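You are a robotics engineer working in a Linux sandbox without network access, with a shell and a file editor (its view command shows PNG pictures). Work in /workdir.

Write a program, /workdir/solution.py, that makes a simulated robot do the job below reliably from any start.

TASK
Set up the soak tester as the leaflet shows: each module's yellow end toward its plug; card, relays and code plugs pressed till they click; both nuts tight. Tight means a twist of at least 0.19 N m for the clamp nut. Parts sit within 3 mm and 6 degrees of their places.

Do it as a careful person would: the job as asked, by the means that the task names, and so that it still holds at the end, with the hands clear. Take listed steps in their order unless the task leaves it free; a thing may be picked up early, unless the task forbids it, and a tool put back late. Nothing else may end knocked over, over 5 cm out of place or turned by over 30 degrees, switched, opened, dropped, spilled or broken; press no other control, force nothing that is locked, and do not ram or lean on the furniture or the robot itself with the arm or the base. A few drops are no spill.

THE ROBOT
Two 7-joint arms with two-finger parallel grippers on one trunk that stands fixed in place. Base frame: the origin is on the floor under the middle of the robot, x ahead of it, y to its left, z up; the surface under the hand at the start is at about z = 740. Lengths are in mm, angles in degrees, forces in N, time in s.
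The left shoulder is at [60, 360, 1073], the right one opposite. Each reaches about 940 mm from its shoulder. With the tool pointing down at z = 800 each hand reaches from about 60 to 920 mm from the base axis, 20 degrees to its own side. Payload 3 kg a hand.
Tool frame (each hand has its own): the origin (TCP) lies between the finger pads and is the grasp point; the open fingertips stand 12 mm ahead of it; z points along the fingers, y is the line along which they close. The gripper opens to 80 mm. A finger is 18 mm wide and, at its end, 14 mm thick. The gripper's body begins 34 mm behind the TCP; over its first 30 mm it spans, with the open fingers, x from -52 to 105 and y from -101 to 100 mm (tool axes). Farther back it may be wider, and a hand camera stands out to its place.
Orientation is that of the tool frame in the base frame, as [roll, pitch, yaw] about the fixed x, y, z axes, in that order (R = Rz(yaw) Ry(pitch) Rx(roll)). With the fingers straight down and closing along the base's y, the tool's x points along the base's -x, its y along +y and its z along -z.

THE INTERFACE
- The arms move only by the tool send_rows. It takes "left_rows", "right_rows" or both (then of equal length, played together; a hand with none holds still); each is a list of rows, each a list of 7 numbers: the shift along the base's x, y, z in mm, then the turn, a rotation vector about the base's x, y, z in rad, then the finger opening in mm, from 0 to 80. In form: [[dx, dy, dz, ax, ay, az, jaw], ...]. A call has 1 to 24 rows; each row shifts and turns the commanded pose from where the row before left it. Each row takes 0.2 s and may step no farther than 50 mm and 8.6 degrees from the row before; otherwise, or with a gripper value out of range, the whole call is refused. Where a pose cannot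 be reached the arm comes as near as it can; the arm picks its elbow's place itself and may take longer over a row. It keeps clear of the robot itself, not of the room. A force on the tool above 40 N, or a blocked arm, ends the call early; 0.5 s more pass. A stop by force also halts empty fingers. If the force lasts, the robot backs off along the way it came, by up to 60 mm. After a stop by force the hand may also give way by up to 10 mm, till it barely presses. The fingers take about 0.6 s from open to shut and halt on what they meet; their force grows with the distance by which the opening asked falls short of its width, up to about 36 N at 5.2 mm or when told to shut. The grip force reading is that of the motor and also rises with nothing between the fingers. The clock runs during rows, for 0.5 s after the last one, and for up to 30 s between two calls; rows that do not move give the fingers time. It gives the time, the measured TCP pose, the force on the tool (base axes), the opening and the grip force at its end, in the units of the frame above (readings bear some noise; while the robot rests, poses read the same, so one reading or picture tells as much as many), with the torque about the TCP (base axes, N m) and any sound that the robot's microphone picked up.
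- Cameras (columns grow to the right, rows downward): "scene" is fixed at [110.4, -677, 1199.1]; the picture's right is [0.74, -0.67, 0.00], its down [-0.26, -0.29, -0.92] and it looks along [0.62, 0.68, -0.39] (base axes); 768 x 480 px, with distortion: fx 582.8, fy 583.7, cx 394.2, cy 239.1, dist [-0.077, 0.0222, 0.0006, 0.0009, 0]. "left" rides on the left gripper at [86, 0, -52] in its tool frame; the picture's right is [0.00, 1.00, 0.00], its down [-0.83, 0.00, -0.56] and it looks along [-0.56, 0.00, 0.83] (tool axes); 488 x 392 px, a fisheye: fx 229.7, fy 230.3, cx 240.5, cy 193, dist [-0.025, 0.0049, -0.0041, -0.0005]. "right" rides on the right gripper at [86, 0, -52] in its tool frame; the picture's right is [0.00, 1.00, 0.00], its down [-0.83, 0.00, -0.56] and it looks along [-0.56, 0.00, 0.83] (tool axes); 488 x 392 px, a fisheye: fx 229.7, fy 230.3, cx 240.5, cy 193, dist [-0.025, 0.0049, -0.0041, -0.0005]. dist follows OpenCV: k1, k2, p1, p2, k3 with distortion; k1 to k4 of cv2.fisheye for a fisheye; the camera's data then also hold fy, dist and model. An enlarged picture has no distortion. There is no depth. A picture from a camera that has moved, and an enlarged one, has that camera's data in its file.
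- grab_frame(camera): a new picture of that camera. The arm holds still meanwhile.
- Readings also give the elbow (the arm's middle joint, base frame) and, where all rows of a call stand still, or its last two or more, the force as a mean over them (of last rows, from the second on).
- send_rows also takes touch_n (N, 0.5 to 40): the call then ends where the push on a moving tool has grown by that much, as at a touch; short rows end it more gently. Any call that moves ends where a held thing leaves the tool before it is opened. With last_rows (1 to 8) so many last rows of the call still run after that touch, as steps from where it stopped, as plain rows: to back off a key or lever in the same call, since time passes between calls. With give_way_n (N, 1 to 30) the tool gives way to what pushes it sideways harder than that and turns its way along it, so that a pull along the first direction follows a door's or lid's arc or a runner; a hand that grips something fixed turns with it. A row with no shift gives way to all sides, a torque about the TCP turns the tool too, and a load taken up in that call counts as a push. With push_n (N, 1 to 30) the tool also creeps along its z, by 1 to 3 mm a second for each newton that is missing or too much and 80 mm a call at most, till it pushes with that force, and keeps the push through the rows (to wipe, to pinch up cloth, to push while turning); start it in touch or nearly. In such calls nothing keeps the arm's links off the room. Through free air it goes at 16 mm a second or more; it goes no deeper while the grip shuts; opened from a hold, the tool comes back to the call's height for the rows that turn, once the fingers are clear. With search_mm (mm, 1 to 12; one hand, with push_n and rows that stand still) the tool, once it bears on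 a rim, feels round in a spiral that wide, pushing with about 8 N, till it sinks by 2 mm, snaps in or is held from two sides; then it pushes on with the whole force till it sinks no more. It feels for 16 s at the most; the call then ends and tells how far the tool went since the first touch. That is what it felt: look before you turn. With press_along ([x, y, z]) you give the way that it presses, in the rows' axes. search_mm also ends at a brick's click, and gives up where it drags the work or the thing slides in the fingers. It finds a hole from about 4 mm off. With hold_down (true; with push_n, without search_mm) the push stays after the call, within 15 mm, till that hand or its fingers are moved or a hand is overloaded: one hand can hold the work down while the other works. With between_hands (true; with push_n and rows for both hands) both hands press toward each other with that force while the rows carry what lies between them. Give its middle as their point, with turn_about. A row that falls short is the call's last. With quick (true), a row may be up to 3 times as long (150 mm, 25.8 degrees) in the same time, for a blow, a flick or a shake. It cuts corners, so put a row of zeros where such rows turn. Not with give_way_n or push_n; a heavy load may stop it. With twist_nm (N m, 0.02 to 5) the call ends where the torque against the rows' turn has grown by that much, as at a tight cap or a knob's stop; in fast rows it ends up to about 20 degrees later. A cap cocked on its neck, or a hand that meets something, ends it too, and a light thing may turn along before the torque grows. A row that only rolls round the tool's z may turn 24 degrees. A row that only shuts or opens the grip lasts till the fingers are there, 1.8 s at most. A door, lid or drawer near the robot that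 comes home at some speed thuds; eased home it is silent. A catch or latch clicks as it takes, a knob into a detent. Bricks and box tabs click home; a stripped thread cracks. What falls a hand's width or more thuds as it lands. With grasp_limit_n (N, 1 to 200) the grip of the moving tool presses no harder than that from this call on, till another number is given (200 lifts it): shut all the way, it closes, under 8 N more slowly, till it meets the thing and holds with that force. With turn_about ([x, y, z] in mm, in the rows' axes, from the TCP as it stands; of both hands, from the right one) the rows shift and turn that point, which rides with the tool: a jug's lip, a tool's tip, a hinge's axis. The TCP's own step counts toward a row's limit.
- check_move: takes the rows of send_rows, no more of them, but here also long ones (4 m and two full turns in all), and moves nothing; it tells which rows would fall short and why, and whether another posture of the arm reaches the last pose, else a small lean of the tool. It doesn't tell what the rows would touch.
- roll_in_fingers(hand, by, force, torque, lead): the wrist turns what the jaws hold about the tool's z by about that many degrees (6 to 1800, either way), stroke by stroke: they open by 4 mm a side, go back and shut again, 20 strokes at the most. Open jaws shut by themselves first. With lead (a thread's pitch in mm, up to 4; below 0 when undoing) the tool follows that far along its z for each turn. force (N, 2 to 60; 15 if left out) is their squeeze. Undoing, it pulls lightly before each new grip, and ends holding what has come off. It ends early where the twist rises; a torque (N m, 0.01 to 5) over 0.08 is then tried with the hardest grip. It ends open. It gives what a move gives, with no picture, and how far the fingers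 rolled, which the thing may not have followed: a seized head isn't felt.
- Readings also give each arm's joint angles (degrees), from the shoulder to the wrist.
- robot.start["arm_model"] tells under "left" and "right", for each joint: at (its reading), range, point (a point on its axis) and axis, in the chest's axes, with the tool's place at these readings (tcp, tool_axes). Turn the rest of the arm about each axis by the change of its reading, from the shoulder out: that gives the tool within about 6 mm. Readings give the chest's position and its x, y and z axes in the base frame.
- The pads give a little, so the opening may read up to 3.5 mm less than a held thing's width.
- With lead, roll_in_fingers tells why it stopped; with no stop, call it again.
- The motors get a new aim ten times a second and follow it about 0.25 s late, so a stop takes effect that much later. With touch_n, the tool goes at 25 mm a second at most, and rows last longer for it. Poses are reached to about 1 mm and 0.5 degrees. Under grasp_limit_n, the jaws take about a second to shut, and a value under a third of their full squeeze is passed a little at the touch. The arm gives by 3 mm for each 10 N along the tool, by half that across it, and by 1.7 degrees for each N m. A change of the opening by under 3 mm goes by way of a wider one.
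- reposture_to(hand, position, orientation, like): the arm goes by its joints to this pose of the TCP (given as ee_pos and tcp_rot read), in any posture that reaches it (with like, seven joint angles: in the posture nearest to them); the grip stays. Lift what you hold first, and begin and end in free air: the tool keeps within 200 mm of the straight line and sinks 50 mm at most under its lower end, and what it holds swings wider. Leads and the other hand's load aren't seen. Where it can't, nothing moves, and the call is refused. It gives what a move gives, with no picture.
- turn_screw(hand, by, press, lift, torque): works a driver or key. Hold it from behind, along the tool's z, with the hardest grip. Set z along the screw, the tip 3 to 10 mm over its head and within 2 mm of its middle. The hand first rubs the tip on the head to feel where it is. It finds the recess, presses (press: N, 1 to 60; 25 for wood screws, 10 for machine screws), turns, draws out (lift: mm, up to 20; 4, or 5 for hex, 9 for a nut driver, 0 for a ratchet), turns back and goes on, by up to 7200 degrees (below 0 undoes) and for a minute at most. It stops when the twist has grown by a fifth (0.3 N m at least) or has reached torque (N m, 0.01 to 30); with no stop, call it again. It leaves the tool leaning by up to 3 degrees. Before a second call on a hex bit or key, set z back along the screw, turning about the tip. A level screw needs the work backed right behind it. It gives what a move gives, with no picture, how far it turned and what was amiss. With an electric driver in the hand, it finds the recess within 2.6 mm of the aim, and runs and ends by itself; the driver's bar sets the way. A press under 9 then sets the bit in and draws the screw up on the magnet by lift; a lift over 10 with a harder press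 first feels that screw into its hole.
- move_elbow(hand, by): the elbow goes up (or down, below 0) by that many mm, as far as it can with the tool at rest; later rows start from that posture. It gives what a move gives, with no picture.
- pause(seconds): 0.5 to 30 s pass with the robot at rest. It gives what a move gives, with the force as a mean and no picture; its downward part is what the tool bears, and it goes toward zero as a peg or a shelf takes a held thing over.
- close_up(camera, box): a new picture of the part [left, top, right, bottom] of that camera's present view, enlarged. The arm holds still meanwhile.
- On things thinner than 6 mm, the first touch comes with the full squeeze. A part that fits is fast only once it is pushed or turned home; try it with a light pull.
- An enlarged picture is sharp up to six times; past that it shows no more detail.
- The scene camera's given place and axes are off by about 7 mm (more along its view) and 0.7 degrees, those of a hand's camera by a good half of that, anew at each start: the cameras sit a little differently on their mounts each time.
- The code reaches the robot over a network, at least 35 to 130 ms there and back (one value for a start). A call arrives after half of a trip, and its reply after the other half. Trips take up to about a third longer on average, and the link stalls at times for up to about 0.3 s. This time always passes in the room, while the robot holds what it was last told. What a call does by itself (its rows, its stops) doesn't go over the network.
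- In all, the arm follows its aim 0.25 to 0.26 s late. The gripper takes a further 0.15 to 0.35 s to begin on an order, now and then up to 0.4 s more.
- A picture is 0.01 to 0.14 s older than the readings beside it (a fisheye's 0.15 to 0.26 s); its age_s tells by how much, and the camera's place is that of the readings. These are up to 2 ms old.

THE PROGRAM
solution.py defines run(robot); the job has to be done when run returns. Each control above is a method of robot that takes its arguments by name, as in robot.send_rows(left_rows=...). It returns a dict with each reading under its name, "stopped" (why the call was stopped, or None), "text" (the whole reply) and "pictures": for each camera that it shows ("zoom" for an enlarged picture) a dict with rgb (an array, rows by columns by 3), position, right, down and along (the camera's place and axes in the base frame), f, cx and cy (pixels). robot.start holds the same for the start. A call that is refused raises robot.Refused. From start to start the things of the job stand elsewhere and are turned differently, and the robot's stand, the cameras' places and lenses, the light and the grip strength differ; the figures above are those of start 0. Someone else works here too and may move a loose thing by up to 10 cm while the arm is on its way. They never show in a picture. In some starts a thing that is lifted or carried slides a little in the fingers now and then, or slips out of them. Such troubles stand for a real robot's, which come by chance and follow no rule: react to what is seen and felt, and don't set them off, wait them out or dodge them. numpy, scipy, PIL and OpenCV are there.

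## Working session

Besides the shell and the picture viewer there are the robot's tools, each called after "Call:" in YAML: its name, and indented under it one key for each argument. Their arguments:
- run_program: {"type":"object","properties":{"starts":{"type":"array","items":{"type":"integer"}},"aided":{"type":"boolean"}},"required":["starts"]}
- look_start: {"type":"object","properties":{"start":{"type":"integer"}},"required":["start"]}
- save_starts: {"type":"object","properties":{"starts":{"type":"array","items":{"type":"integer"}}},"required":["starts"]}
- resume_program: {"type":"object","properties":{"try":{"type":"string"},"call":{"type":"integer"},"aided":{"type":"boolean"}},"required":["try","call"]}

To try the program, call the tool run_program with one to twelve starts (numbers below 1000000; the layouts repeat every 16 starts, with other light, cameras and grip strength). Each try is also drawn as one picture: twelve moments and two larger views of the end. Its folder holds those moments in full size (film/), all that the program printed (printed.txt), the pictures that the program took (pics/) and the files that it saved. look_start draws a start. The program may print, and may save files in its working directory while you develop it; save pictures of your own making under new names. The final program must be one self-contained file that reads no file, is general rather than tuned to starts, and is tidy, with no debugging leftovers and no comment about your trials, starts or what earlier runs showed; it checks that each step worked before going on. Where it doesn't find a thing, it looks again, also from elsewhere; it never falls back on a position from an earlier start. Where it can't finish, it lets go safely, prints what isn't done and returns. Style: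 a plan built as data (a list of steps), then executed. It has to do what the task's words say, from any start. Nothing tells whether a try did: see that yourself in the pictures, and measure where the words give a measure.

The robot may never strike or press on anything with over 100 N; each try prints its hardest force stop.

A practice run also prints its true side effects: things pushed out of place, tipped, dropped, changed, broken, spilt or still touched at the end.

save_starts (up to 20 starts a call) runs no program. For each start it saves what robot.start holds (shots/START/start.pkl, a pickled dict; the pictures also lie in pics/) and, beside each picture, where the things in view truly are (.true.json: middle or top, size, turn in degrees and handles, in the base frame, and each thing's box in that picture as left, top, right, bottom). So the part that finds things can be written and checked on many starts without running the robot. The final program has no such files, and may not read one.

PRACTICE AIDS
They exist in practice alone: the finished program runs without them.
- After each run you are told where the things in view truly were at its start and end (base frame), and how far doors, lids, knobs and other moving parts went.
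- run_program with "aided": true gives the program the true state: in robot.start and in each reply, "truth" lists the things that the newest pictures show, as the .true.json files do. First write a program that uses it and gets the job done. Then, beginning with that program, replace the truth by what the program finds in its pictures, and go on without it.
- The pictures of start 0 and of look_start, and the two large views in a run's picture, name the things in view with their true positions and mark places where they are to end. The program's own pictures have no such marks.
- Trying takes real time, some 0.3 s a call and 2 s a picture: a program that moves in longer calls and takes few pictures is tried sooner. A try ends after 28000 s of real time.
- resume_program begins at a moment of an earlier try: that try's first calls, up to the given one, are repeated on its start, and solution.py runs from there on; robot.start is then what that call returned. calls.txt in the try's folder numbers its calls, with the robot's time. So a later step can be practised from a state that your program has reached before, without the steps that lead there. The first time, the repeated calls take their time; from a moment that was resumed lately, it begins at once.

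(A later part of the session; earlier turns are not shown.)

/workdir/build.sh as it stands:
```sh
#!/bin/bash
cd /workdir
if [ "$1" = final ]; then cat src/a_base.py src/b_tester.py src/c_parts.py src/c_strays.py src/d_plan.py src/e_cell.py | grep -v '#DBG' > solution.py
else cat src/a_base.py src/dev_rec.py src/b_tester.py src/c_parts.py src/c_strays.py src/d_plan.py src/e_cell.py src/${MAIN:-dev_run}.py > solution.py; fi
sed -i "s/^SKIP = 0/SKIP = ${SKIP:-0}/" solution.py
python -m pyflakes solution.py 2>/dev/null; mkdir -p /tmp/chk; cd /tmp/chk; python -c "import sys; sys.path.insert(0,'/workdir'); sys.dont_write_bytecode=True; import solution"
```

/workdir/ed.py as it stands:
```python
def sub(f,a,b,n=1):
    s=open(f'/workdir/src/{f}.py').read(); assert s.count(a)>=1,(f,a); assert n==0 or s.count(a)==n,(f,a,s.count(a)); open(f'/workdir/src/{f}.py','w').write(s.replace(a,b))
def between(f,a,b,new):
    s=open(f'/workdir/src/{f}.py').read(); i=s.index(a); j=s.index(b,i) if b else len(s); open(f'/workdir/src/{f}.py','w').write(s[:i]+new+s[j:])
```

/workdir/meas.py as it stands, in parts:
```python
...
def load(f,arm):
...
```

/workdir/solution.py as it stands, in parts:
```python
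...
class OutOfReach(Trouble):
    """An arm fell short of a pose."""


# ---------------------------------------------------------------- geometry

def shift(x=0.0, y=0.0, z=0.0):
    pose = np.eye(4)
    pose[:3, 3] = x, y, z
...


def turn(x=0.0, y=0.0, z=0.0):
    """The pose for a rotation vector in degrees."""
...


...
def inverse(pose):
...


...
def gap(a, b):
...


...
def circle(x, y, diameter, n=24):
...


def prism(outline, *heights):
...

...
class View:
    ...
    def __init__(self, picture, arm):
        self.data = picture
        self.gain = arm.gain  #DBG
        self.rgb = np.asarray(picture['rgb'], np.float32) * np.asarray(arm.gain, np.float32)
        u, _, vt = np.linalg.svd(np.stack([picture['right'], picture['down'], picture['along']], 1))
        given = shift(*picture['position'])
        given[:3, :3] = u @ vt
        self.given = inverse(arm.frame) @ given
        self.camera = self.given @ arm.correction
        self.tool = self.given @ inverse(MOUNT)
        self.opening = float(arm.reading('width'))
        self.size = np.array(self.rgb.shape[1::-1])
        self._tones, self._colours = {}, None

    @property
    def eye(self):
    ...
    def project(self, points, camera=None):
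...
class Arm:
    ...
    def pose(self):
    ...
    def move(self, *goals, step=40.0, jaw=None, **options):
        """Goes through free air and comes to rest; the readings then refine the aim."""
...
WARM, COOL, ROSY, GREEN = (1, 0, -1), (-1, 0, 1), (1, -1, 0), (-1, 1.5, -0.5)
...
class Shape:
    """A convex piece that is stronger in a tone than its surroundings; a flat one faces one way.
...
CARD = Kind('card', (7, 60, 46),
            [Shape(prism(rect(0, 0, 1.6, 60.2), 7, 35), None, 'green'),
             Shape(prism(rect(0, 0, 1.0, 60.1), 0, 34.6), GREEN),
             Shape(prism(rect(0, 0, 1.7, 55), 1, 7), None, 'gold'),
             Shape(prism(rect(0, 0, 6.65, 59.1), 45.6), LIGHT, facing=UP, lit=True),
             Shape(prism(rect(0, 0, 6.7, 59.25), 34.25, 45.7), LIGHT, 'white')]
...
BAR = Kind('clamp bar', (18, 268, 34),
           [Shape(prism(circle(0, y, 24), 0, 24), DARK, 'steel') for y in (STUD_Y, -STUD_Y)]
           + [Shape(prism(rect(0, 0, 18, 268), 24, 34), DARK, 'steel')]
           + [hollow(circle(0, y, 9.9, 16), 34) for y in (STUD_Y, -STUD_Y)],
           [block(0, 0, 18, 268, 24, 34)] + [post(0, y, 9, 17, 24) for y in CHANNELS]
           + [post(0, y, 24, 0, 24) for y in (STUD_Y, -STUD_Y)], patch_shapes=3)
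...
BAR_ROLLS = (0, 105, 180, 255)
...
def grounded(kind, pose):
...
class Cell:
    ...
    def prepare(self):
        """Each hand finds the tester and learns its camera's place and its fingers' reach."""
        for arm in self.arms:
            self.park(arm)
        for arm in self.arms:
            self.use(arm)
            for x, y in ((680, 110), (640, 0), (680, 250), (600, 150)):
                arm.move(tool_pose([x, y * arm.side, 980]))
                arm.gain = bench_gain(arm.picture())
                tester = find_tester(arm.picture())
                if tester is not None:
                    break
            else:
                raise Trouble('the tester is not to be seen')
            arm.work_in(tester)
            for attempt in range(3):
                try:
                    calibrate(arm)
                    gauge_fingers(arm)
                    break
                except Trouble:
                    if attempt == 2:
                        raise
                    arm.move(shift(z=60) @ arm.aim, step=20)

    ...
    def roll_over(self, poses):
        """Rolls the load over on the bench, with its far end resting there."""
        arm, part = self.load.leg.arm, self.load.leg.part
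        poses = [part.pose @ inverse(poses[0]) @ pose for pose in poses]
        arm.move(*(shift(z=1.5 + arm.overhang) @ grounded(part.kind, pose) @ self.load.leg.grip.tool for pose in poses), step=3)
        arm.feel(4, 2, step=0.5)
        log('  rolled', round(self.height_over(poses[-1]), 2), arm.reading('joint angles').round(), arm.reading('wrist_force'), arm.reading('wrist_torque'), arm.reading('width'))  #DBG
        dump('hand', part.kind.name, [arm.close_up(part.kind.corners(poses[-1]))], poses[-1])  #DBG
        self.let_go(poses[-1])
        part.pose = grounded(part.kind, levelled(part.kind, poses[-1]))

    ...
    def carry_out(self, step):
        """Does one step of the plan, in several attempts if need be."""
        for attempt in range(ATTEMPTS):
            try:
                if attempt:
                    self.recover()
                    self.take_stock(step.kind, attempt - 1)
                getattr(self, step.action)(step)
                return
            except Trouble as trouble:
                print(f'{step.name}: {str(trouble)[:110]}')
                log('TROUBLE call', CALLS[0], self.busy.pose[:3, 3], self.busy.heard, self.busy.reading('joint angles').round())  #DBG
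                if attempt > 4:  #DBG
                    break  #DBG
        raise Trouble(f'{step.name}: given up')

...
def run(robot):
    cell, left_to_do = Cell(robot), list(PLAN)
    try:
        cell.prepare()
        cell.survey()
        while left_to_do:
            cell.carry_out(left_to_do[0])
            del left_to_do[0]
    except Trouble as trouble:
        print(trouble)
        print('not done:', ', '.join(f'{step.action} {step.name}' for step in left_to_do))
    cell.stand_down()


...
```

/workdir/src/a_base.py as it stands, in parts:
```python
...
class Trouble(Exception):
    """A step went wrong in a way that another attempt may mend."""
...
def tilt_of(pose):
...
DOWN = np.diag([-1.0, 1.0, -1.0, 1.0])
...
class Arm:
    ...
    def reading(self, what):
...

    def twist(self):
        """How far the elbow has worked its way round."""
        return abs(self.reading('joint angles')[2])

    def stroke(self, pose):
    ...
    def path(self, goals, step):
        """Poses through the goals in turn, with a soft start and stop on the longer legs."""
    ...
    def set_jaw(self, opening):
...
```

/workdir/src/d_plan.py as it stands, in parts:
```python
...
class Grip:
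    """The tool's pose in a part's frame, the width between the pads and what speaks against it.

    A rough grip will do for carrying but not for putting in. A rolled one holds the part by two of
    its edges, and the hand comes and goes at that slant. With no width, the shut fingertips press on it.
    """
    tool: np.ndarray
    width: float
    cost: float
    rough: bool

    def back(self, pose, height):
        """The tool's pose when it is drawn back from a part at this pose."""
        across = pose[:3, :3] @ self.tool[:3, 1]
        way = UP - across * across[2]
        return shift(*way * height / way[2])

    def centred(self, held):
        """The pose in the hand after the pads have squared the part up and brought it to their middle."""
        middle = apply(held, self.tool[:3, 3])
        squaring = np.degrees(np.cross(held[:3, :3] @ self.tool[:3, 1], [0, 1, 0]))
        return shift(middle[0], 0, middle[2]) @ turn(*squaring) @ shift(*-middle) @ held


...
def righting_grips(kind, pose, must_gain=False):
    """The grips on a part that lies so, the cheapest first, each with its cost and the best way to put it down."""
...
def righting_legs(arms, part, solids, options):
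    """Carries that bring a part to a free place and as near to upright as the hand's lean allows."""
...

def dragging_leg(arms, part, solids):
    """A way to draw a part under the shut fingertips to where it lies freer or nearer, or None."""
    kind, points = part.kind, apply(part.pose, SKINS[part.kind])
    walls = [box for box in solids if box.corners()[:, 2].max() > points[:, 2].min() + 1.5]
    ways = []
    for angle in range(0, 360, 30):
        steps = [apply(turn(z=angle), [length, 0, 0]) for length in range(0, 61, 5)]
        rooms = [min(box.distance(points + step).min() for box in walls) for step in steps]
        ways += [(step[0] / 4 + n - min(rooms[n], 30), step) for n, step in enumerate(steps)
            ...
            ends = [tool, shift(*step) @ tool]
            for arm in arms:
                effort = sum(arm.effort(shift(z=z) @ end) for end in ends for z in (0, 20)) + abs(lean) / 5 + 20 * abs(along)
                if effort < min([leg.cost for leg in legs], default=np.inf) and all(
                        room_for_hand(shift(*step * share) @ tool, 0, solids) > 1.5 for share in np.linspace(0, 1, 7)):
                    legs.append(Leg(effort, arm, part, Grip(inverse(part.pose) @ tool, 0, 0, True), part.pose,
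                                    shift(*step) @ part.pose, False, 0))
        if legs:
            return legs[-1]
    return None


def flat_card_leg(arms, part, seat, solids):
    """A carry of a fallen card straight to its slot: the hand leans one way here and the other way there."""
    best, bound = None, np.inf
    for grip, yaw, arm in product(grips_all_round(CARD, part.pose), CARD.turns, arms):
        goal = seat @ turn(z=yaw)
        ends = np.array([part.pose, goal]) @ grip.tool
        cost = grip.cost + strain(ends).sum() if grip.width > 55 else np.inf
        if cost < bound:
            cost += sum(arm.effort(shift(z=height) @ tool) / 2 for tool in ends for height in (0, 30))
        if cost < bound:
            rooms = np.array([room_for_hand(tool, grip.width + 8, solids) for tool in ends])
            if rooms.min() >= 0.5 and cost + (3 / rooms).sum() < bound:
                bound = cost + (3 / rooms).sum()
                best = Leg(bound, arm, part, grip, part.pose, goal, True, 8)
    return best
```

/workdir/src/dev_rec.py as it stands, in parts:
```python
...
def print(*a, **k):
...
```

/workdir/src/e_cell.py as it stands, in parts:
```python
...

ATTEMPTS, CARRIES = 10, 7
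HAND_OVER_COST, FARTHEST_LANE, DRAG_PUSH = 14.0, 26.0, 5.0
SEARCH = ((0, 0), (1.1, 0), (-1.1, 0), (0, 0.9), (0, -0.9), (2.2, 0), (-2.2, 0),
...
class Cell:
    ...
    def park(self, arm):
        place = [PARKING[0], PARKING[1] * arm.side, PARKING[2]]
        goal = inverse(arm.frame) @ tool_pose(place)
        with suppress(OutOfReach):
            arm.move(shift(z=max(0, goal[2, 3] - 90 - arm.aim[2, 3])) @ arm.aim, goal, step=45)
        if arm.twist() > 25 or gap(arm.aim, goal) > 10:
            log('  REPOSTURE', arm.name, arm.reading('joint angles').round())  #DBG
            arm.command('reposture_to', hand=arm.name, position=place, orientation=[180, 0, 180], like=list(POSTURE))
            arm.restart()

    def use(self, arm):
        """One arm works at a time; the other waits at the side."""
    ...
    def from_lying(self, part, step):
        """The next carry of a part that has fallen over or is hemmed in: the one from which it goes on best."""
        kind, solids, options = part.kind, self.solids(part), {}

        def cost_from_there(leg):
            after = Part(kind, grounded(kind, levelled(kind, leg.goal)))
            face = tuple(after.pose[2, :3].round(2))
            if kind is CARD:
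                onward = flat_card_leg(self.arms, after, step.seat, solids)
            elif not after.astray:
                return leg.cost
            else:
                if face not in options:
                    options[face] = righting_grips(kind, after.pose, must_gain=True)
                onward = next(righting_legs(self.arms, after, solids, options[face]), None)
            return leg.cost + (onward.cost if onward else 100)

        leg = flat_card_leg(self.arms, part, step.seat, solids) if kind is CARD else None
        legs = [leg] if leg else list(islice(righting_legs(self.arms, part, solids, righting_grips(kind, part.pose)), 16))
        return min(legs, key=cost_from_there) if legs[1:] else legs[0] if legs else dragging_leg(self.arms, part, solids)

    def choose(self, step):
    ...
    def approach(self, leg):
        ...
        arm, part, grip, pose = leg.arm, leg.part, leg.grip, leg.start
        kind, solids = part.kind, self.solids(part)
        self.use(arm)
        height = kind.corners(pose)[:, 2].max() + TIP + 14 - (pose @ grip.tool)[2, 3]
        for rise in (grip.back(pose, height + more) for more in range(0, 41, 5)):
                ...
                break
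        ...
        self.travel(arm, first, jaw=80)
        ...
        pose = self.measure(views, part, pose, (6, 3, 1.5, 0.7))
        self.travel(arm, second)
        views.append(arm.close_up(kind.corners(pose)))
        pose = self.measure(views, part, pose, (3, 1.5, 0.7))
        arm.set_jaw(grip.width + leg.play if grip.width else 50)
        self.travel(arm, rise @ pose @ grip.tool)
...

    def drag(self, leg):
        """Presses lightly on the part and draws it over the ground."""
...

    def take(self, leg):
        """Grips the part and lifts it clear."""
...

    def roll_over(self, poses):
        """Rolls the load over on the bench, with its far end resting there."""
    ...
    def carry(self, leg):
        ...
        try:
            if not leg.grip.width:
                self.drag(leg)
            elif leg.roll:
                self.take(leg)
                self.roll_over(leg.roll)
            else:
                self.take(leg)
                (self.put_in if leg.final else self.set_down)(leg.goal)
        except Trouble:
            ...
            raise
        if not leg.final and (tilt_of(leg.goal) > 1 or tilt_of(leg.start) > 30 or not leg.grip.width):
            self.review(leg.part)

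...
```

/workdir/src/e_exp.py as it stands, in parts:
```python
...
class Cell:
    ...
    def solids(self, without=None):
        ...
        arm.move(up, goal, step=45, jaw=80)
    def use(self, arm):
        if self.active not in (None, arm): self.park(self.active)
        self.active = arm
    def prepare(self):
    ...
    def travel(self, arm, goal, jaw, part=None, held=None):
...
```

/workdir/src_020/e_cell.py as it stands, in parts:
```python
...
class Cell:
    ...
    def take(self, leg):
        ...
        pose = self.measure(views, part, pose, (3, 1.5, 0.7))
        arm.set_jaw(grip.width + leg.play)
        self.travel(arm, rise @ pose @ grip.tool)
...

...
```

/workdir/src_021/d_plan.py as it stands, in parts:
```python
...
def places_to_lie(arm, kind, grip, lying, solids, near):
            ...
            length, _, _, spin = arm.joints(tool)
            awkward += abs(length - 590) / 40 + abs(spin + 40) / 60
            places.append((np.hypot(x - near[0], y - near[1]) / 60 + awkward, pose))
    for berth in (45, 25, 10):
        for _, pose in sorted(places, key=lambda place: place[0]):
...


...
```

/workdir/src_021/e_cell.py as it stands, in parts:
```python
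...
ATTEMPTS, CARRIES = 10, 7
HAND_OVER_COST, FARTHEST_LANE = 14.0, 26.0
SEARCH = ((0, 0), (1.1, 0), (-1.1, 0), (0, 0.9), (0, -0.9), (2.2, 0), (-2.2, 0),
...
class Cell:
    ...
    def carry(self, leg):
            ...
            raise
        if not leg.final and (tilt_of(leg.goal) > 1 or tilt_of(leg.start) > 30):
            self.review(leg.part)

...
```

```bash
cd /workdir; cp -r src src_023; cat > /tmp/e2.py <<'EOF'
import sys; sys.path.insert(0,'/workdir')
from ed import *
between('d_plan', 'def dragging_leg(', 'def flat_card_leg(', '')
sub('d_plan', " at that slant. With no width, the shut fingertips press on it.", " at that slant.")
between('e_cell', '    def drag(self, leg):', '    def take(self, leg):', '')
sub('e_cell', "HAND_OVER_COST, FARTHEST_LANE, DRAG_PUSH = 14.0, 26.0, 5.0", "HAND_OVER_COST, FARTHEST_LANE = 14.0, 26.0")
sub('e_cell', "ATTEMPTS, CARRIES = 10, 7", "ATTEMPTS, CARRIES = 9, 6")
sub('e_cell', "arm.set_jaw(grip.width + leg.play if grip.width else 50)", "arm.set_jaw(grip.width + leg.play)")
sub('e_cell', """            if not leg.grip.width:
                self.drag(leg)
            elif leg.roll:
                self.take(leg)
                self.roll_over(leg.roll)
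            else:
                self.take(leg)
                (self.put_in""", """            self.take(leg)
            if leg.roll:
                self.roll_over(leg.roll)
            else:
                (self.put_in""")
sub('e_cell', "tilt_of(leg.start) > 30 or not leg.grip.width):", "tilt_of(leg.start) > 30):")
sub('e_cell', """        legs = [leg] if leg else list(islice(righting_legs(self.arms, part, solids, righting_grips(kind, part.pose)), 16))
        return min(legs, key=cost_from_there) if legs[1:] else legs[0] if legs else dragging_leg(self.arms, part, solids)
""", """        if leg:
            return leg
        legs = righting_legs(self.arms, part, solids, righting_grips(kind, part.pose))
        return min(islice(legs, 16), key=cost_from_there, default=None)
""")
# wrist flip
sub('a_base', '''    def twist(self):
        """How far the elbow has worked its way round."""
        return abs(self.reading('joint angles')[2])
''', '''    def contorted(self, limit):
        """Whether the elbow has worked its way round past the limit, or the wrist is bent backward."""
        joints = self.reading('joint angles')
        return abs(joints[2]) > limit or joints[5] < 0
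''')
sub('e_cell', "if arm.twist() > 25 or gap", "if arm.contorted(25) or gap")
sub('e_cell', '''    def use(self, arm):
        """One arm works at a time; the other waits at the side."""
        if self.busy and (self.busy is not arm or arm.twist() > 65):''', '''    def use(self, arm, twist=65):
        """One arm works at a time; the other waits at the side, where a contorted arm is also set right."""
        if self.busy and (self.busy is not arm or arm.contorted(twist)):''')
sub('e_cell', '''        kind, solids = part.kind, self.solids(part)
        self.use(arm)
        height =''', '''        kind, solids = part.kind, self.solids(part)
        self.use(arm, 25 if max(tilt_of(end @ grip.tool @ DOWN) for end in (leg.start, leg.goal)) > 28 else 65)
        height =''')
sub('e_cell', '''        self.travel(arm, second)
        views.append(''', '''        self.travel(arm, second)
        if arm.contorted(90):
            raise Trouble(f'the {arm.name} arm is contorted')
        views.append(''')
EOF
python /tmp/e2.py; ./build.sh; grep -n "twist()" src/[a-e]_*.py; (timeout 570 python t3.py $(seq 0 2 55) > /tmp/t3a.txt 2>&1 & timeout 570 python t3.py $(seq 1 2 55) > /tmp/t3b.txt 2>&1; wait); cat /tmp/t3a.txt /tmp/t3b.txt | sort -n | cut -c1-170
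```

```text
0 socket [-91.  77.  -8.] 0 lF c3 lean 8>8 up0 1s
1 socket [-94. 151.  -8.] 0 l c2 lean 0>0 up0 | lF c9 lean 8>8 up0 28s
2 module [-98. 115. -10.] 0 rF c9 lean 20>20 up0 1s
3 card [103.  -8.  -4.] 106 r c28 lean 34>35 up105 | lF c27 lean 50>40 up0 102s
4 relay [-108.   16.   -4.] 0 lF c5 lean 16>16 up0 1s
5 relay [44.  2. 11.] 90 r c51 lean 15>15 up90 | l c14 lean 50>30 up10 | lF c10 lean 16>16 up0 47s
6 relay [-6. -6. 10.] 0 lF c15 lean 16>16 up0 1s
7 yellow plug [-106.  -75.   -5.] 0 rF c1 lean 0>0 up0 0s
8 clamp bar [-54.  -2.  17.] 0 l c3 lean 0>0 up0 | rF c6 lean 8>8 up0 9s
9 socket [-108.  -22.   -8.] 0 rF c7 lean 4>4 up0 3s
10 module [ -4. 105.   8.] 90 l c51 lean 0>0 up90 | r c21 lean 15>50 up25 | rF c8 lean 4>4 up0 57s
11 module [ -1. -21.   4.] 0 rF c8 lean 4>4 up0 1s
12 module [-79. 113.  -6.] 90 r c70 lean 30>25 up90 | l c20 lean 50>20 up20 | rF c8 lean 4>4 up0 59s
13 card [  79. -206.   -1.] 86 r c26 lean 36>40 up90 | lF c27 lean 50>40 up0 119s
14 relay [  64. -153.   -3.] 90 r c60 lean 5>5 up90 | r c15 lean 25>50 up15 | rF c17 lean 25>25 up0 46s
15 relay [-36. -93.  11.] 0 lF c11 lean 25>25 up0 1s
16 yellow plug [-123.  -96.   -5.] 0 rF c0 lean 0>0 up0 0s
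17 module [-76.  15.  -1.] 90 r c22 lean 20>50 up20 | rF c11 lean 0>0 up0 18s
18 card [69. -6. 30.] 9 rF c7 lean 29>30 up0 0s
19 relay [-113.  -51.   -4.] 0 rF c9 lean 16>16 up0 2s
20 relay [ -25. -191.   -4.] 0 rF c9 lean 16>16 up0 1s
21 socket [-31.  92.  14.] 19 rF c9 lean 25>8 up0 4s
22 module [-91. -37.  -8.] 180 l c77 lean 25>60 up95 | r c15 lean 45>25 up20 | rF c2 lean 4>4 up0 29s
23 card [  52. -313.    2.] 85 r c9 lean 5>10 up80 | lF c30 lean 50>40 up0 94s
24 relay [ 2. 22. 10.] 0 lF c11 lean 16>16 up0 2s
25 relay [ -99. -287.   -4.] 0 rF c16 lean 25>25 up0 1s
26 red plug [-42. -52.   6.] 90 r c58 lean 15>15 up90 | l c21 lean 25>50 up15 | lF c1 lean 0>0 up0 27s
27 clamp bar [-83.  -1.   2.] 0 rF c7 lean 4>4 up0 0s
28 socket [-77. -22.   1.] 23 l c1 lean 19>4 up0 | rF c9 lean 8>8 up0 22s
29 socket [-85. -74.   6.] 19 rF c9 lean 13>8 up0 3s
30 module [ 57. 368. -10.] 0 lF c2 lean 12>12 up0 0s
31 module [-151.   34.  -10.] 0 rF c1 lean 4>4 up0 0s
32 card [ 88. -64.   0.] 113 r c23 lean 28>35 up105 | lF c29 lean 50>40 up0 101s
33 clamp bar [-188.   11.    2.] 0 rF c4 lean 4>4 up0 0s
34 socket [-138.   66.   -8.] 0 rF c9 lean 8>8 up0 3s
35 socket [-70. 181.  -8.] 0 lF c14 lean 25>25 up0 3s
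36 card [  98. -199.  -11.] 85 r c20 lean 20>10 up95 | lF c27 lean 50>40 up0 81s
37 relay [-91.  23.  -4.] 0 lF c5 lean 16>16 up0 0s
38 relay [ 29. -26.  11.] 66 r c25 lean 4>55 up15 | lF c7 lean 16>16 up0 2s
39 relay [-74. -71.  -4.] 0 lF c15 lean 16>16 up0 1s
40 yellow plug [-52. -35.   8.] 90 l c19 lean 50>25 up15 | lF c1 lean 0>0 up0 6s
41 red plug [-135.  -42.   -5.] 0 lF c1 lean 0>0 up0 0s
43 socket [-97.  56.  -8.] 0 lF c3 lean 8>8 up0 1s
44 card [  92. -106.   -2.] 59 rF c17 lean 24>35 up0 13s
45 relay [41. -2. 11.] 90 r c52 lean 15>15 up90 | l c14 lean 50>30 up10 | lF c9 lean 16>16 up0 48s
46 relay [  17. -159.   -3.] 90 r c62 lean 5>5 up90 | r c14 lean 50>30 up10 | rF c17 lean 25>25 up0 57s
47 relay [ -40. -231.   -4.] 0 rF c17 lean 25>25 up0 1s
48 yellow plug [ -70. -283.   -6.] 0 rF c1 lean 0>0 up0 0s
49 red plug [-73.   7.  -8.] 90 l c24 lean 25>50 up15 | lF c1 lean 0>0 up0 2s
50 clamp bar [-164.  199.    2.] 0 rF c4 lean 0>0 up0 0s
51 module [-49.  59.   4.] 0 rF c11 lean 0>0 up0 1s
53 relay [34. 24. 16.] 33 r c9 lean 18>15 up0 | rF c6 lean 16>16 up0 16s
55 yellow plug [ -89. -233.   -5.] 0 rF c17 lean 0>0 up0 7s
```

```bash
cd /workdir; python - <<'EOF'
import glob,re,numpy as np
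# joint 3 / joint 6 statistics over earlier full runs, from calls.txt
print(open('runs/021_start55/calls.txt').read()[:600])
EOF
ls -la runs/*/rec.pkl | awk '{print $5/1e6,$9}' | tail -30
```

```text
1 3.0 s send_rows
2 6.2 s send_rows
3 10.0 s send_rows
4 10.1 s grab_frame
5 10.2 s grab_frame
6 12.9 s send_rows
7 13.0 s close_up
8 15.4 s send_rows
9 15.5 s close_up
10 18.1 s send_rows
11 18.1 s close_up
12 20.4 s send_rows
13 20.6 s close_up
14 23.4 s send_rows
15 23.6 s close_up
16 26.5 s send_rows
17 26.6 s close_up
18 29.5 s send_rows
19 29.6 s close_up
20 32.6 s send_rows
21 32.8 s close_up
22 35.5 s send_rows
23 35.5 s close_up
24 38.2 s send_rows
25 38.3 s close_up
26 41.8 s send_rows
27 44.0 s send_rows
28 47.4 s send_rows
29 49.6 s send_rows
30 53.8 s send_rows
31 57.6 s send_rows
27.3344 runs/019_start37/rec.pkl
32.3937 runs/020_start38/rec.pkl
25.2163 runs/020_start39/rec.pkl
23.8216 runs/020_start40/rec.pkl
29.602 runs/020_start41/rec.pkl
34.7088 runs/020_start42/rec.pkl
21.9096 runs/020_start44/rec.pkl
26.2456 runs/020_start45/rec.pkl
18.2853 runs/020_start46/rec.pkl
24.6058 runs/020_start47/rec.pkl
15.9827 runs/020_start48/rec.pkl
39.2296 runs/021_start50/rec.pkl
28.6078 runs/021_start51/rec.pkl
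30.9956 runs/021_start52/rec.pkl
25.8896 runs/021_start53/rec.pkl
23.8311 runs/021_start54/rec.pkl
29.5793 runs/021_start56/rec.pkl
29.9958 runs/021_start57/rec.pkl
17.4564 runs/021_start58/rec.pkl
28.6461 runs/021_start59/rec.pkl
32.769 runs/021_start60/rec.pkl
31.4355 runs/021_start61/rec.pkl
3.65707 runs/022_start0/rec.pkl
16.4879 runs/022_start1/rec.pkl
23.4332 runs/022_start2/rec.pkl
10.5714 runs/022_start3/rec.pkl
3.20924 runs/022_start4/rec.pkl
15.2606 runs/022_start5/rec.pkl
10.2105 runs/023_start2/rec.pkl
12.5018 runs/023_start5/rec.pkl
```

```bash
cd /workdir; cat > t9.py <<'EOF'
import pickle,numpy as np,glob
np.set_printoptions(precision=1,suppress=True,linewidth=200)
for fn in sorted(glob.glob('runs/02[01]*/rec.pkl')):
    f=open(fn,'rb'); J=[]; oor=0
    while True:
        try: n,kw,r=pickle.load(f)
        except EOFError: break
        if n=='close_up': J.append(r[kw['camera']+'_joint angles'])
        oor+='out of reach' in r.get('text','')
    J=np.array(J); print(fn[5:16],len(J),'max|j3|',np.abs(J[:,2]).max(),'n>65',(np.abs(J[:,2])>65).sum(),'min j6',J[:,5].min(),'n<12',(J[:,5]<12).sum(),'oor',oor)
EOF
python t9.py; cat t6.py | head -40
```

```text
from off import *
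import off,sys
RUNS={n%16:d for d,n in [(f'020_start{n}',n) for n in range(38,50)]+[(f'019_start{n}',n) for n in range(34,38)]}
for L in [int(a) for a in sys.argv[1:]] or range(16):
    cell=cell_of(RUNS[L]); t=time.time(); out=[]; total=0
    for part in list(cell.parts):
        if part.kind not in (SOCKET,CARD,BAR) and cell.blocked_later(part):
            leg=cell.to_front(part); out.append(f'EARLY {part.kind.name} {part.pose[:2,3].round()} '+(f'{leg.cost:.0f}->{leg.goal[:2,3]}' if leg else 'NONE'))
            if leg: part.pose=leg.goal; total+=1
    for step in off.PLAN:
        if step.action!='install': continue
        for n in range(4):
            try: leg=cell.choose(step)
            except Trouble as e: out.append(f'FAIL {step.name}'); break
            total+=1
            if leg.cost>11 or tilt_of(leg.goal)>1: out.append(f'{step.name}:{leg.cost:.0f}{"" if leg.final else "v"}')
            leg.part.pose=leg.goal
            if leg.final: leg.part.seated=True; break
    print(L,total,'carries',round(time.time()-t),'s',*out,flush=True)Traceback (most recent call last):
  File "/workdir/t9.py", line 8, in <module>
    if n=='close_up': J.append(r[kw['camera']+'_joint angles'])
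                               ~^^^^^^^^^^^^^^^^^^^^^^^^^^^^^^
KeyError: 'left_joint angles'
```

```bash
cd /workdir; ./build.sh final; awk 'length>120{print FILENAME":"FNR": "length}' solution.py; wc -l solution.py; python -m pyflakes solution.py; python -m pycodestyle --max-line-length=120 solution.py 2>&1 | head; cat src/a_base.py src/b_tester.py src/c_parts.py src/c_strays.py src/d_plan.py src/e_cell.py | grep -v '#DBG' | awk 'length>120'
```

```text
solution.py:234: 122
solution.py:245: 121
solution.py:726: 122
solution.py:1038: 124
solution.py:1044: 122
solution.py:1373: 122
solution.py:1394: 126
solution.py:1630: 122
solution.py:1915: 128
2165 solution.py
python3.13: No module named pycodestyle
                'steel': (chroma * value < 26) & ((value < 55) | (hue < 100) & (chroma > 0.06) & (value < 0.97 * around)),
                cv2.fillConvexPoly(mask, cv2.convexHull(np.clip(self.project(corners), -9999, 9999).astype(np.int32)), 1)
           [Shape(prism(circle(0, 0, 26.2), 4.7, 14.8), COOL, 'blue'), Shape(prism(circle(0, 0, 16), 0, 5), COOL, 'blue'),
        lies = [along @ shift(x) @ turn(y=roll) @ inverse(kind.box.pose) for x in (-14, -7, 0, 7, 14) for roll in BAR_ROLLS]
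    faces = [turn(y=roll)[2, :3] for roll in {CARD: (90, 270), BAR: BAR_ROLLS}.get(kind, ())] or [*np.eye(3), *-np.eye(3)]
    return np.where((room > 0.8) & (tools[:, 2, 2] < -0.48), 6 * (1 + tools[:, 2, 2]) + 3 / np.clip(room, 0.8, 3), np.inf)
            places.append((gap(tool, start) / 60 + swing + awkward + abs(length - 590) / 40 + abs(spin + 40) / 60, yaw, pose))
        for berth, height, lane in product((6, 3, 0) if load else (20, 6, 0), np.arange(min(lowest, 230), 260, 6), lanes):
        arm.move(*(shift(z=1.5 + arm.overhang) @ grounded(part.kind, pose) @ self.load.leg.grip.tool for pose in poses), step=3)
python3.13: No module named pyflakes
```

```bash
cd /workdir; cat > t9.py <<'EOF'
import pickle,numpy as np,glob
np.set_printoptions(precision=1,suppress=True,linewidth=200)
for fn in sorted(glob.glob('runs/02[01]*/rec.pkl')):
    f=open(fn,'rb'); J=[]; oor=0; last=None
    while True:
        try: n,kw,r=pickle.load(f)
        except EOFError: break
        if 'left_joint angles' in r: last=r
        if n=='close_up': J.append(last[kw['camera']+'_joint angles'])
        oor+='out of reach' in r.get('text','')
    J=np.array(J); print(fn[5:16],len(J),'max|j3|',np.abs(J[:,2]).max(),'n>65',(np.abs(J[:,2])>65).sum(),'min j6',J[:,5].min(),'n<12',(J[:,5]<12).sum(),'oor',oor)
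EOF
python t9.py
cat > /tmp/e3.py <<'EOF'
import sys; sys.path.insert(0,'/workdir')
from ed import *
sub('a_base', """                'steel': (chroma * value < 26) & ((value < 55) | (hue < 100) & (chroma > 0.06) & (value < 0.97 * around)),
""", """                'steel': (chroma * value < 26) & ((value < 55) | dusky),
""")
sub('a_base', """            self._colours = {
""", """            dusky = (hue < 100) & (chroma > 0.06) & (value < 0.97 * around)
            self._colours = {
""")
sub('a_base', """                cv2.fillConvexPoly(mask, cv2.convexHull(np.clip(self.project(corners), -9999, 9999).astype(np.int32)), 1)
""", """                pixels = np.clip(self.project(corners), -9999, 9999).astype(np.int32)
                cv2.fillConvexPoly(mask, cv2.convexHull(pixels), 1)
""")
sub('c_parts', """COOL, 'blue'), Shape(prism(circle(0, 0, 16), 0, 5), COOL, 'blue'),""", """COOL, 'blue'),
            Shape(prism(circle(0, 0, 16), 0, 5), COOL, 'blue'),""")
sub('c_strays', """inverse(kind.box.pose) for x in (-14, -7, 0, 7, 14) for roll in BAR_ROLLS]""", """inverse(kind.box.pose)
                for x in (-14, -7, 0, 7, 14) for roll in BAR_ROLLS]""")
sub('c_strays', """    faces = [turn(y=roll)[2, :3] for roll in {CARD: (90, 270), BAR: BAR_ROLLS}.get(kind, ())] or [*np.eye(3), *-np.eye(3)]
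""", """    rolls = {CARD: (90, 270), BAR: BAR_ROLLS}.get(kind, ())
    faces = [turn(y=roll)[2, :3] for roll in rolls] or [*np.eye(3), *-np.eye(3)]
""")
sub('d_plan', """    return np.where((room > 0.8) & (tools[:, 2, 2] < -0.48), 6 * (1 + tools[:, 2, 2]) + 3 / np.clip(room, 0.8, 3), np.inf)
""", """    steepness = -tools[:, 2, 2]
    return np.where((room > 0.8) & (steepness > 0.48), 6 * (1 - steepness) + 3 / np.clip(room, 0.8, 3), np.inf)
""")
sub('d_plan', """            places.append((gap(tool, start) / 60 + swing + awkward + abs(length - 590) / 40 + abs(spin + 40) / 60, yaw, pose))
""", """            awkward += abs(length - 590) / 40 + abs(spin + 40) / 60
            places.append((gap(tool, start) / 60 + swing + awkward, yaw, pose))
""")
sub('e_cell', """        for berth, height, lane in product((6, 3, 0) if load else (20, 6, 0), np.arange(min(lowest, 230), 260, 6), lanes):
""", """        berths = (6, 3, 0) if load else (20, 6, 0)
        for berth, height, lane in product(berths, np.arange(min(lowest, 230), 260, 6), lanes):
""")
sub('e_cell', """        arm, part = self.load.leg.arm, self.load.leg.part
        poses = [part.pose @ inverse(poses[0]) @ pose for pose in poses]
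        arm.move(*(shift(z=1.5 + arm.overhang) @ grounded(part.kind, pose) @ self.load.leg.grip.tool for pose in poses), step=3)
""", """        arm, part, grip = self.load.leg.arm, self.load.leg.part, self.load.leg.grip
        poses = [part.pose @ inverse(poses[0]) @ pose for pose in poses]
        arm.move(*(shift(z=1.5 + arm.overhang) @ grounded(part.kind, pose) @ grip.tool for pose in poses), step=3)
""")
EOF
python /tmp/e3.py
cat > unused.py <<'EOF'
import ast,re,sys
s=open('/workdir/solution.py').read(); t=ast.parse(s)
words=re.findall(r'[A-Za-z_][A-Za-z_0-9]*',re.sub(r'""".*?"""','',s,flags=re.S))
from collections import Counter
c=Counter(words)
names=set()
for n in ast.walk(t):
    if isinstance(n,(ast.FunctionDef,ast.ClassDef)): names.add(n.name)
    if isinstance(n,ast.Name) and isinstance(n.ctx,ast.Store): names.add(n.id)
    if isinstance(n,ast.Attribute) and isinstance(n.ctx,ast.Store): names.add(n.attr)
    if isinstance(n,ast.alias): names.add(n.asname or n.name)
print('once only:',[n for n in names if c[n]<2])
for f in ast.walk(t):
    if isinstance(f,ast.FunctionDef):
        st={n.id for n in ast.walk(f) if isinstance(n,ast.Name) and isinstance(n.ctx,ast.Store)}|{a.arg for a in f.args.args}
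        ld={n.id for n in ast.walk(f) if isinstance(n,ast.Name) and isinstance(n.ctx,ast.Load)}
        if st-ld-{'_','self'}: print(f.name,'unused',st-ld-{'_','self'})
import builtins
top={n.id for b in t.body for n in ast.walk(b) if isinstance(n,ast.Name) and isinstance(n.ctx,ast.Store)}|names|{a.arg for f in ast.walk(t) if isinstance(f,(ast.FunctionDef,ast.Lambda)) for a in f.args.args+[f.args.vararg,f.args.kwarg] if a}|{h.name for h in ast.walk(t) if isinstance(h,ast.ExceptHandler)}
print('undefined:',{n.id for n in ast.walk(t) if isinstance(n,ast.Name) and n.id not in top and not hasattr(builtins,n.id)})
print('long:',[i+1 for i,l in enumerate(s.split('\n')) if len(l)>120])
EOF
./build.sh final; python unused.py
```

```text
020_start38 393 max|j3| 137.4 n>65 25 min j6 -3.2 n<12 18 oor 2
020_start39 258 max|j3| 135.1 n>65 5 min j6 -12.5 n<12 12 oor 1
020_start40 261 max|j3| 147.2 n>65 18 min j6 -33.2 n<12 19 oor 5
020_start41 377 max|j3| 135.0 n>65 17 min j6 -12.5 n<12 12 oor 3
020_start42 390 max|j3| 128.4 n>65 21 min j6 -4.2 n<12 19 oor 0
020_start44 220 max|j3| 125.1 n>65 1 min j6 -1.4 n<12 7 oor 1
020_start45 280 max|j3| 115.5 n>65 5 min j6 -6.7 n<12 13 oor 0
020_start46 209 max|j3| 63.6 n>65 0 min j6 -0.2 n<12 8 oor 0
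020_start47 261 max|j3| 124.7 n>65 6 min j6 0.8 n<12 10 oor 0
020_start48 169 max|j3| 58.7 n>65 0 min j6 7.2 n<12 4 oor 0
021_start50 448 max|j3| 49.6 n>65 0 min j6 6.4 n<12 4 oor 0
021_start51 342 max|j3| 56.5 n>65 0 min j6 7.7 n<12 4 oor 0
021_start52 334 max|j3| 39.6 n>65 0 min j6 7.4 n<12 2 oor 0
021_start53 317 max|j3| 49.4 n>65 0 min j6 7.6 n<12 3 oor 0
021_start54 268 max|j3| 46.9 n>65 0 min j6 7.4 n<12 2 oor 0
021_start56 368 max|j3| 34.1 n>65 0 min j6 7.5 n<12 2 oor 0
021_start57 357 max|j3| 48.7 n>65 0 min j6 5.9 n<12 3 oor 0
021_start58 197 max|j3| 49.2 n>65 0 min j6 7.1 n<12 2 oor 0
021_start59 333 max|j3| 37.2 n>65 0 min j6 7.8 n<12 2 oor 0
021_start60 390 max|j3| 47.1 n>65 0 min j6 7.3 n<12 2 oor 0
021_start61 389 max|j3| 51.2 n>65 0 min j6 6.8 n<12 2 oor 0
once only: ['__post_init__', 'run']
undefined: set()
long: []
```

```bash
cd /workdir; cat > /tmp/e4.py <<'EOF'
import sys; sys.path.insert(0,'/workdir')
from ed import *
sub('a_base', '''    """An arm fell short of a pose."""

''', '''    """An arm fell short of a pose."""


# Pictures that show too little to compute with are a setback like any other.
SETBACKS = (Trouble, ValueError, cv2.error)

''')
sub('e_cell', """            except Trouble as trouble:
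                print(f'{step.name}: {str(trouble)[:110]}')""", """            except SETBACKS as trouble:
                print(f'{step.name}: {str(trouble)[:110]}')""")
sub('e_cell', """            except Trouble as trouble:
                print(trouble)
""", """            except SETBACKS as trouble:
                print(trouble)
""")
sub('e_cell', """                except Trouble:
                    if attempt == 2:""", """                except SETBACKS:
                    if attempt == 2:""")
sub('e_cell', """            del left_to_do[0]
    except Trouble as trouble:
""", """            del left_to_do[0]
        print('the soak tester is set up')
    except SETBACKS as trouble:
""")
EOF
python /tmp/e4.py; ./build.sh final; python unused.py; grep -n "log(\|dump(\|DBG\|CALLS" solution.py; tail -16 solution.py; (timeout 400 python t6.py 2 7 > /tmp/t6a.txt 2>&1 & timeout 400 python t6.py 9 12 > /tmp/t6b.txt 2>&1; wait); cut -c1-400 /tmp/t6a.txt /tmp/t6b.txt; rm -rf src_024; cp -r src src_024; cp solution.py keep/final_024.py
```

```text
once only: ['run', '__post_init__']
undefined: set()
long: []
1095:            unlike = abs(np.log(pixels / view.pixels_per_mm(point) ** 2 / area))
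                print(trouble)


def run(robot):
    cell, left_to_do = Cell(robot), list(PLAN)
    try:
        cell.prepare()
        cell.survey()
        while left_to_do:
            cell.carry_out(left_to_do[0])
            del left_to_do[0]
        print('the soak tester is set up')
    except SETBACKS as trouble:
        print(trouble)
        print('not done:', ', '.join(f'{step.action} {step.name}' for step in left_to_do))
    cell.stand_down()
2 27 carries 84 s socket 2:14 module 3:12
7 27 carries 113 s relay 1:12 relay 4:18
9 23 carries 55 s module 2:16 FAIL module 4 relay 1:12
12 28 carries 91 s
```

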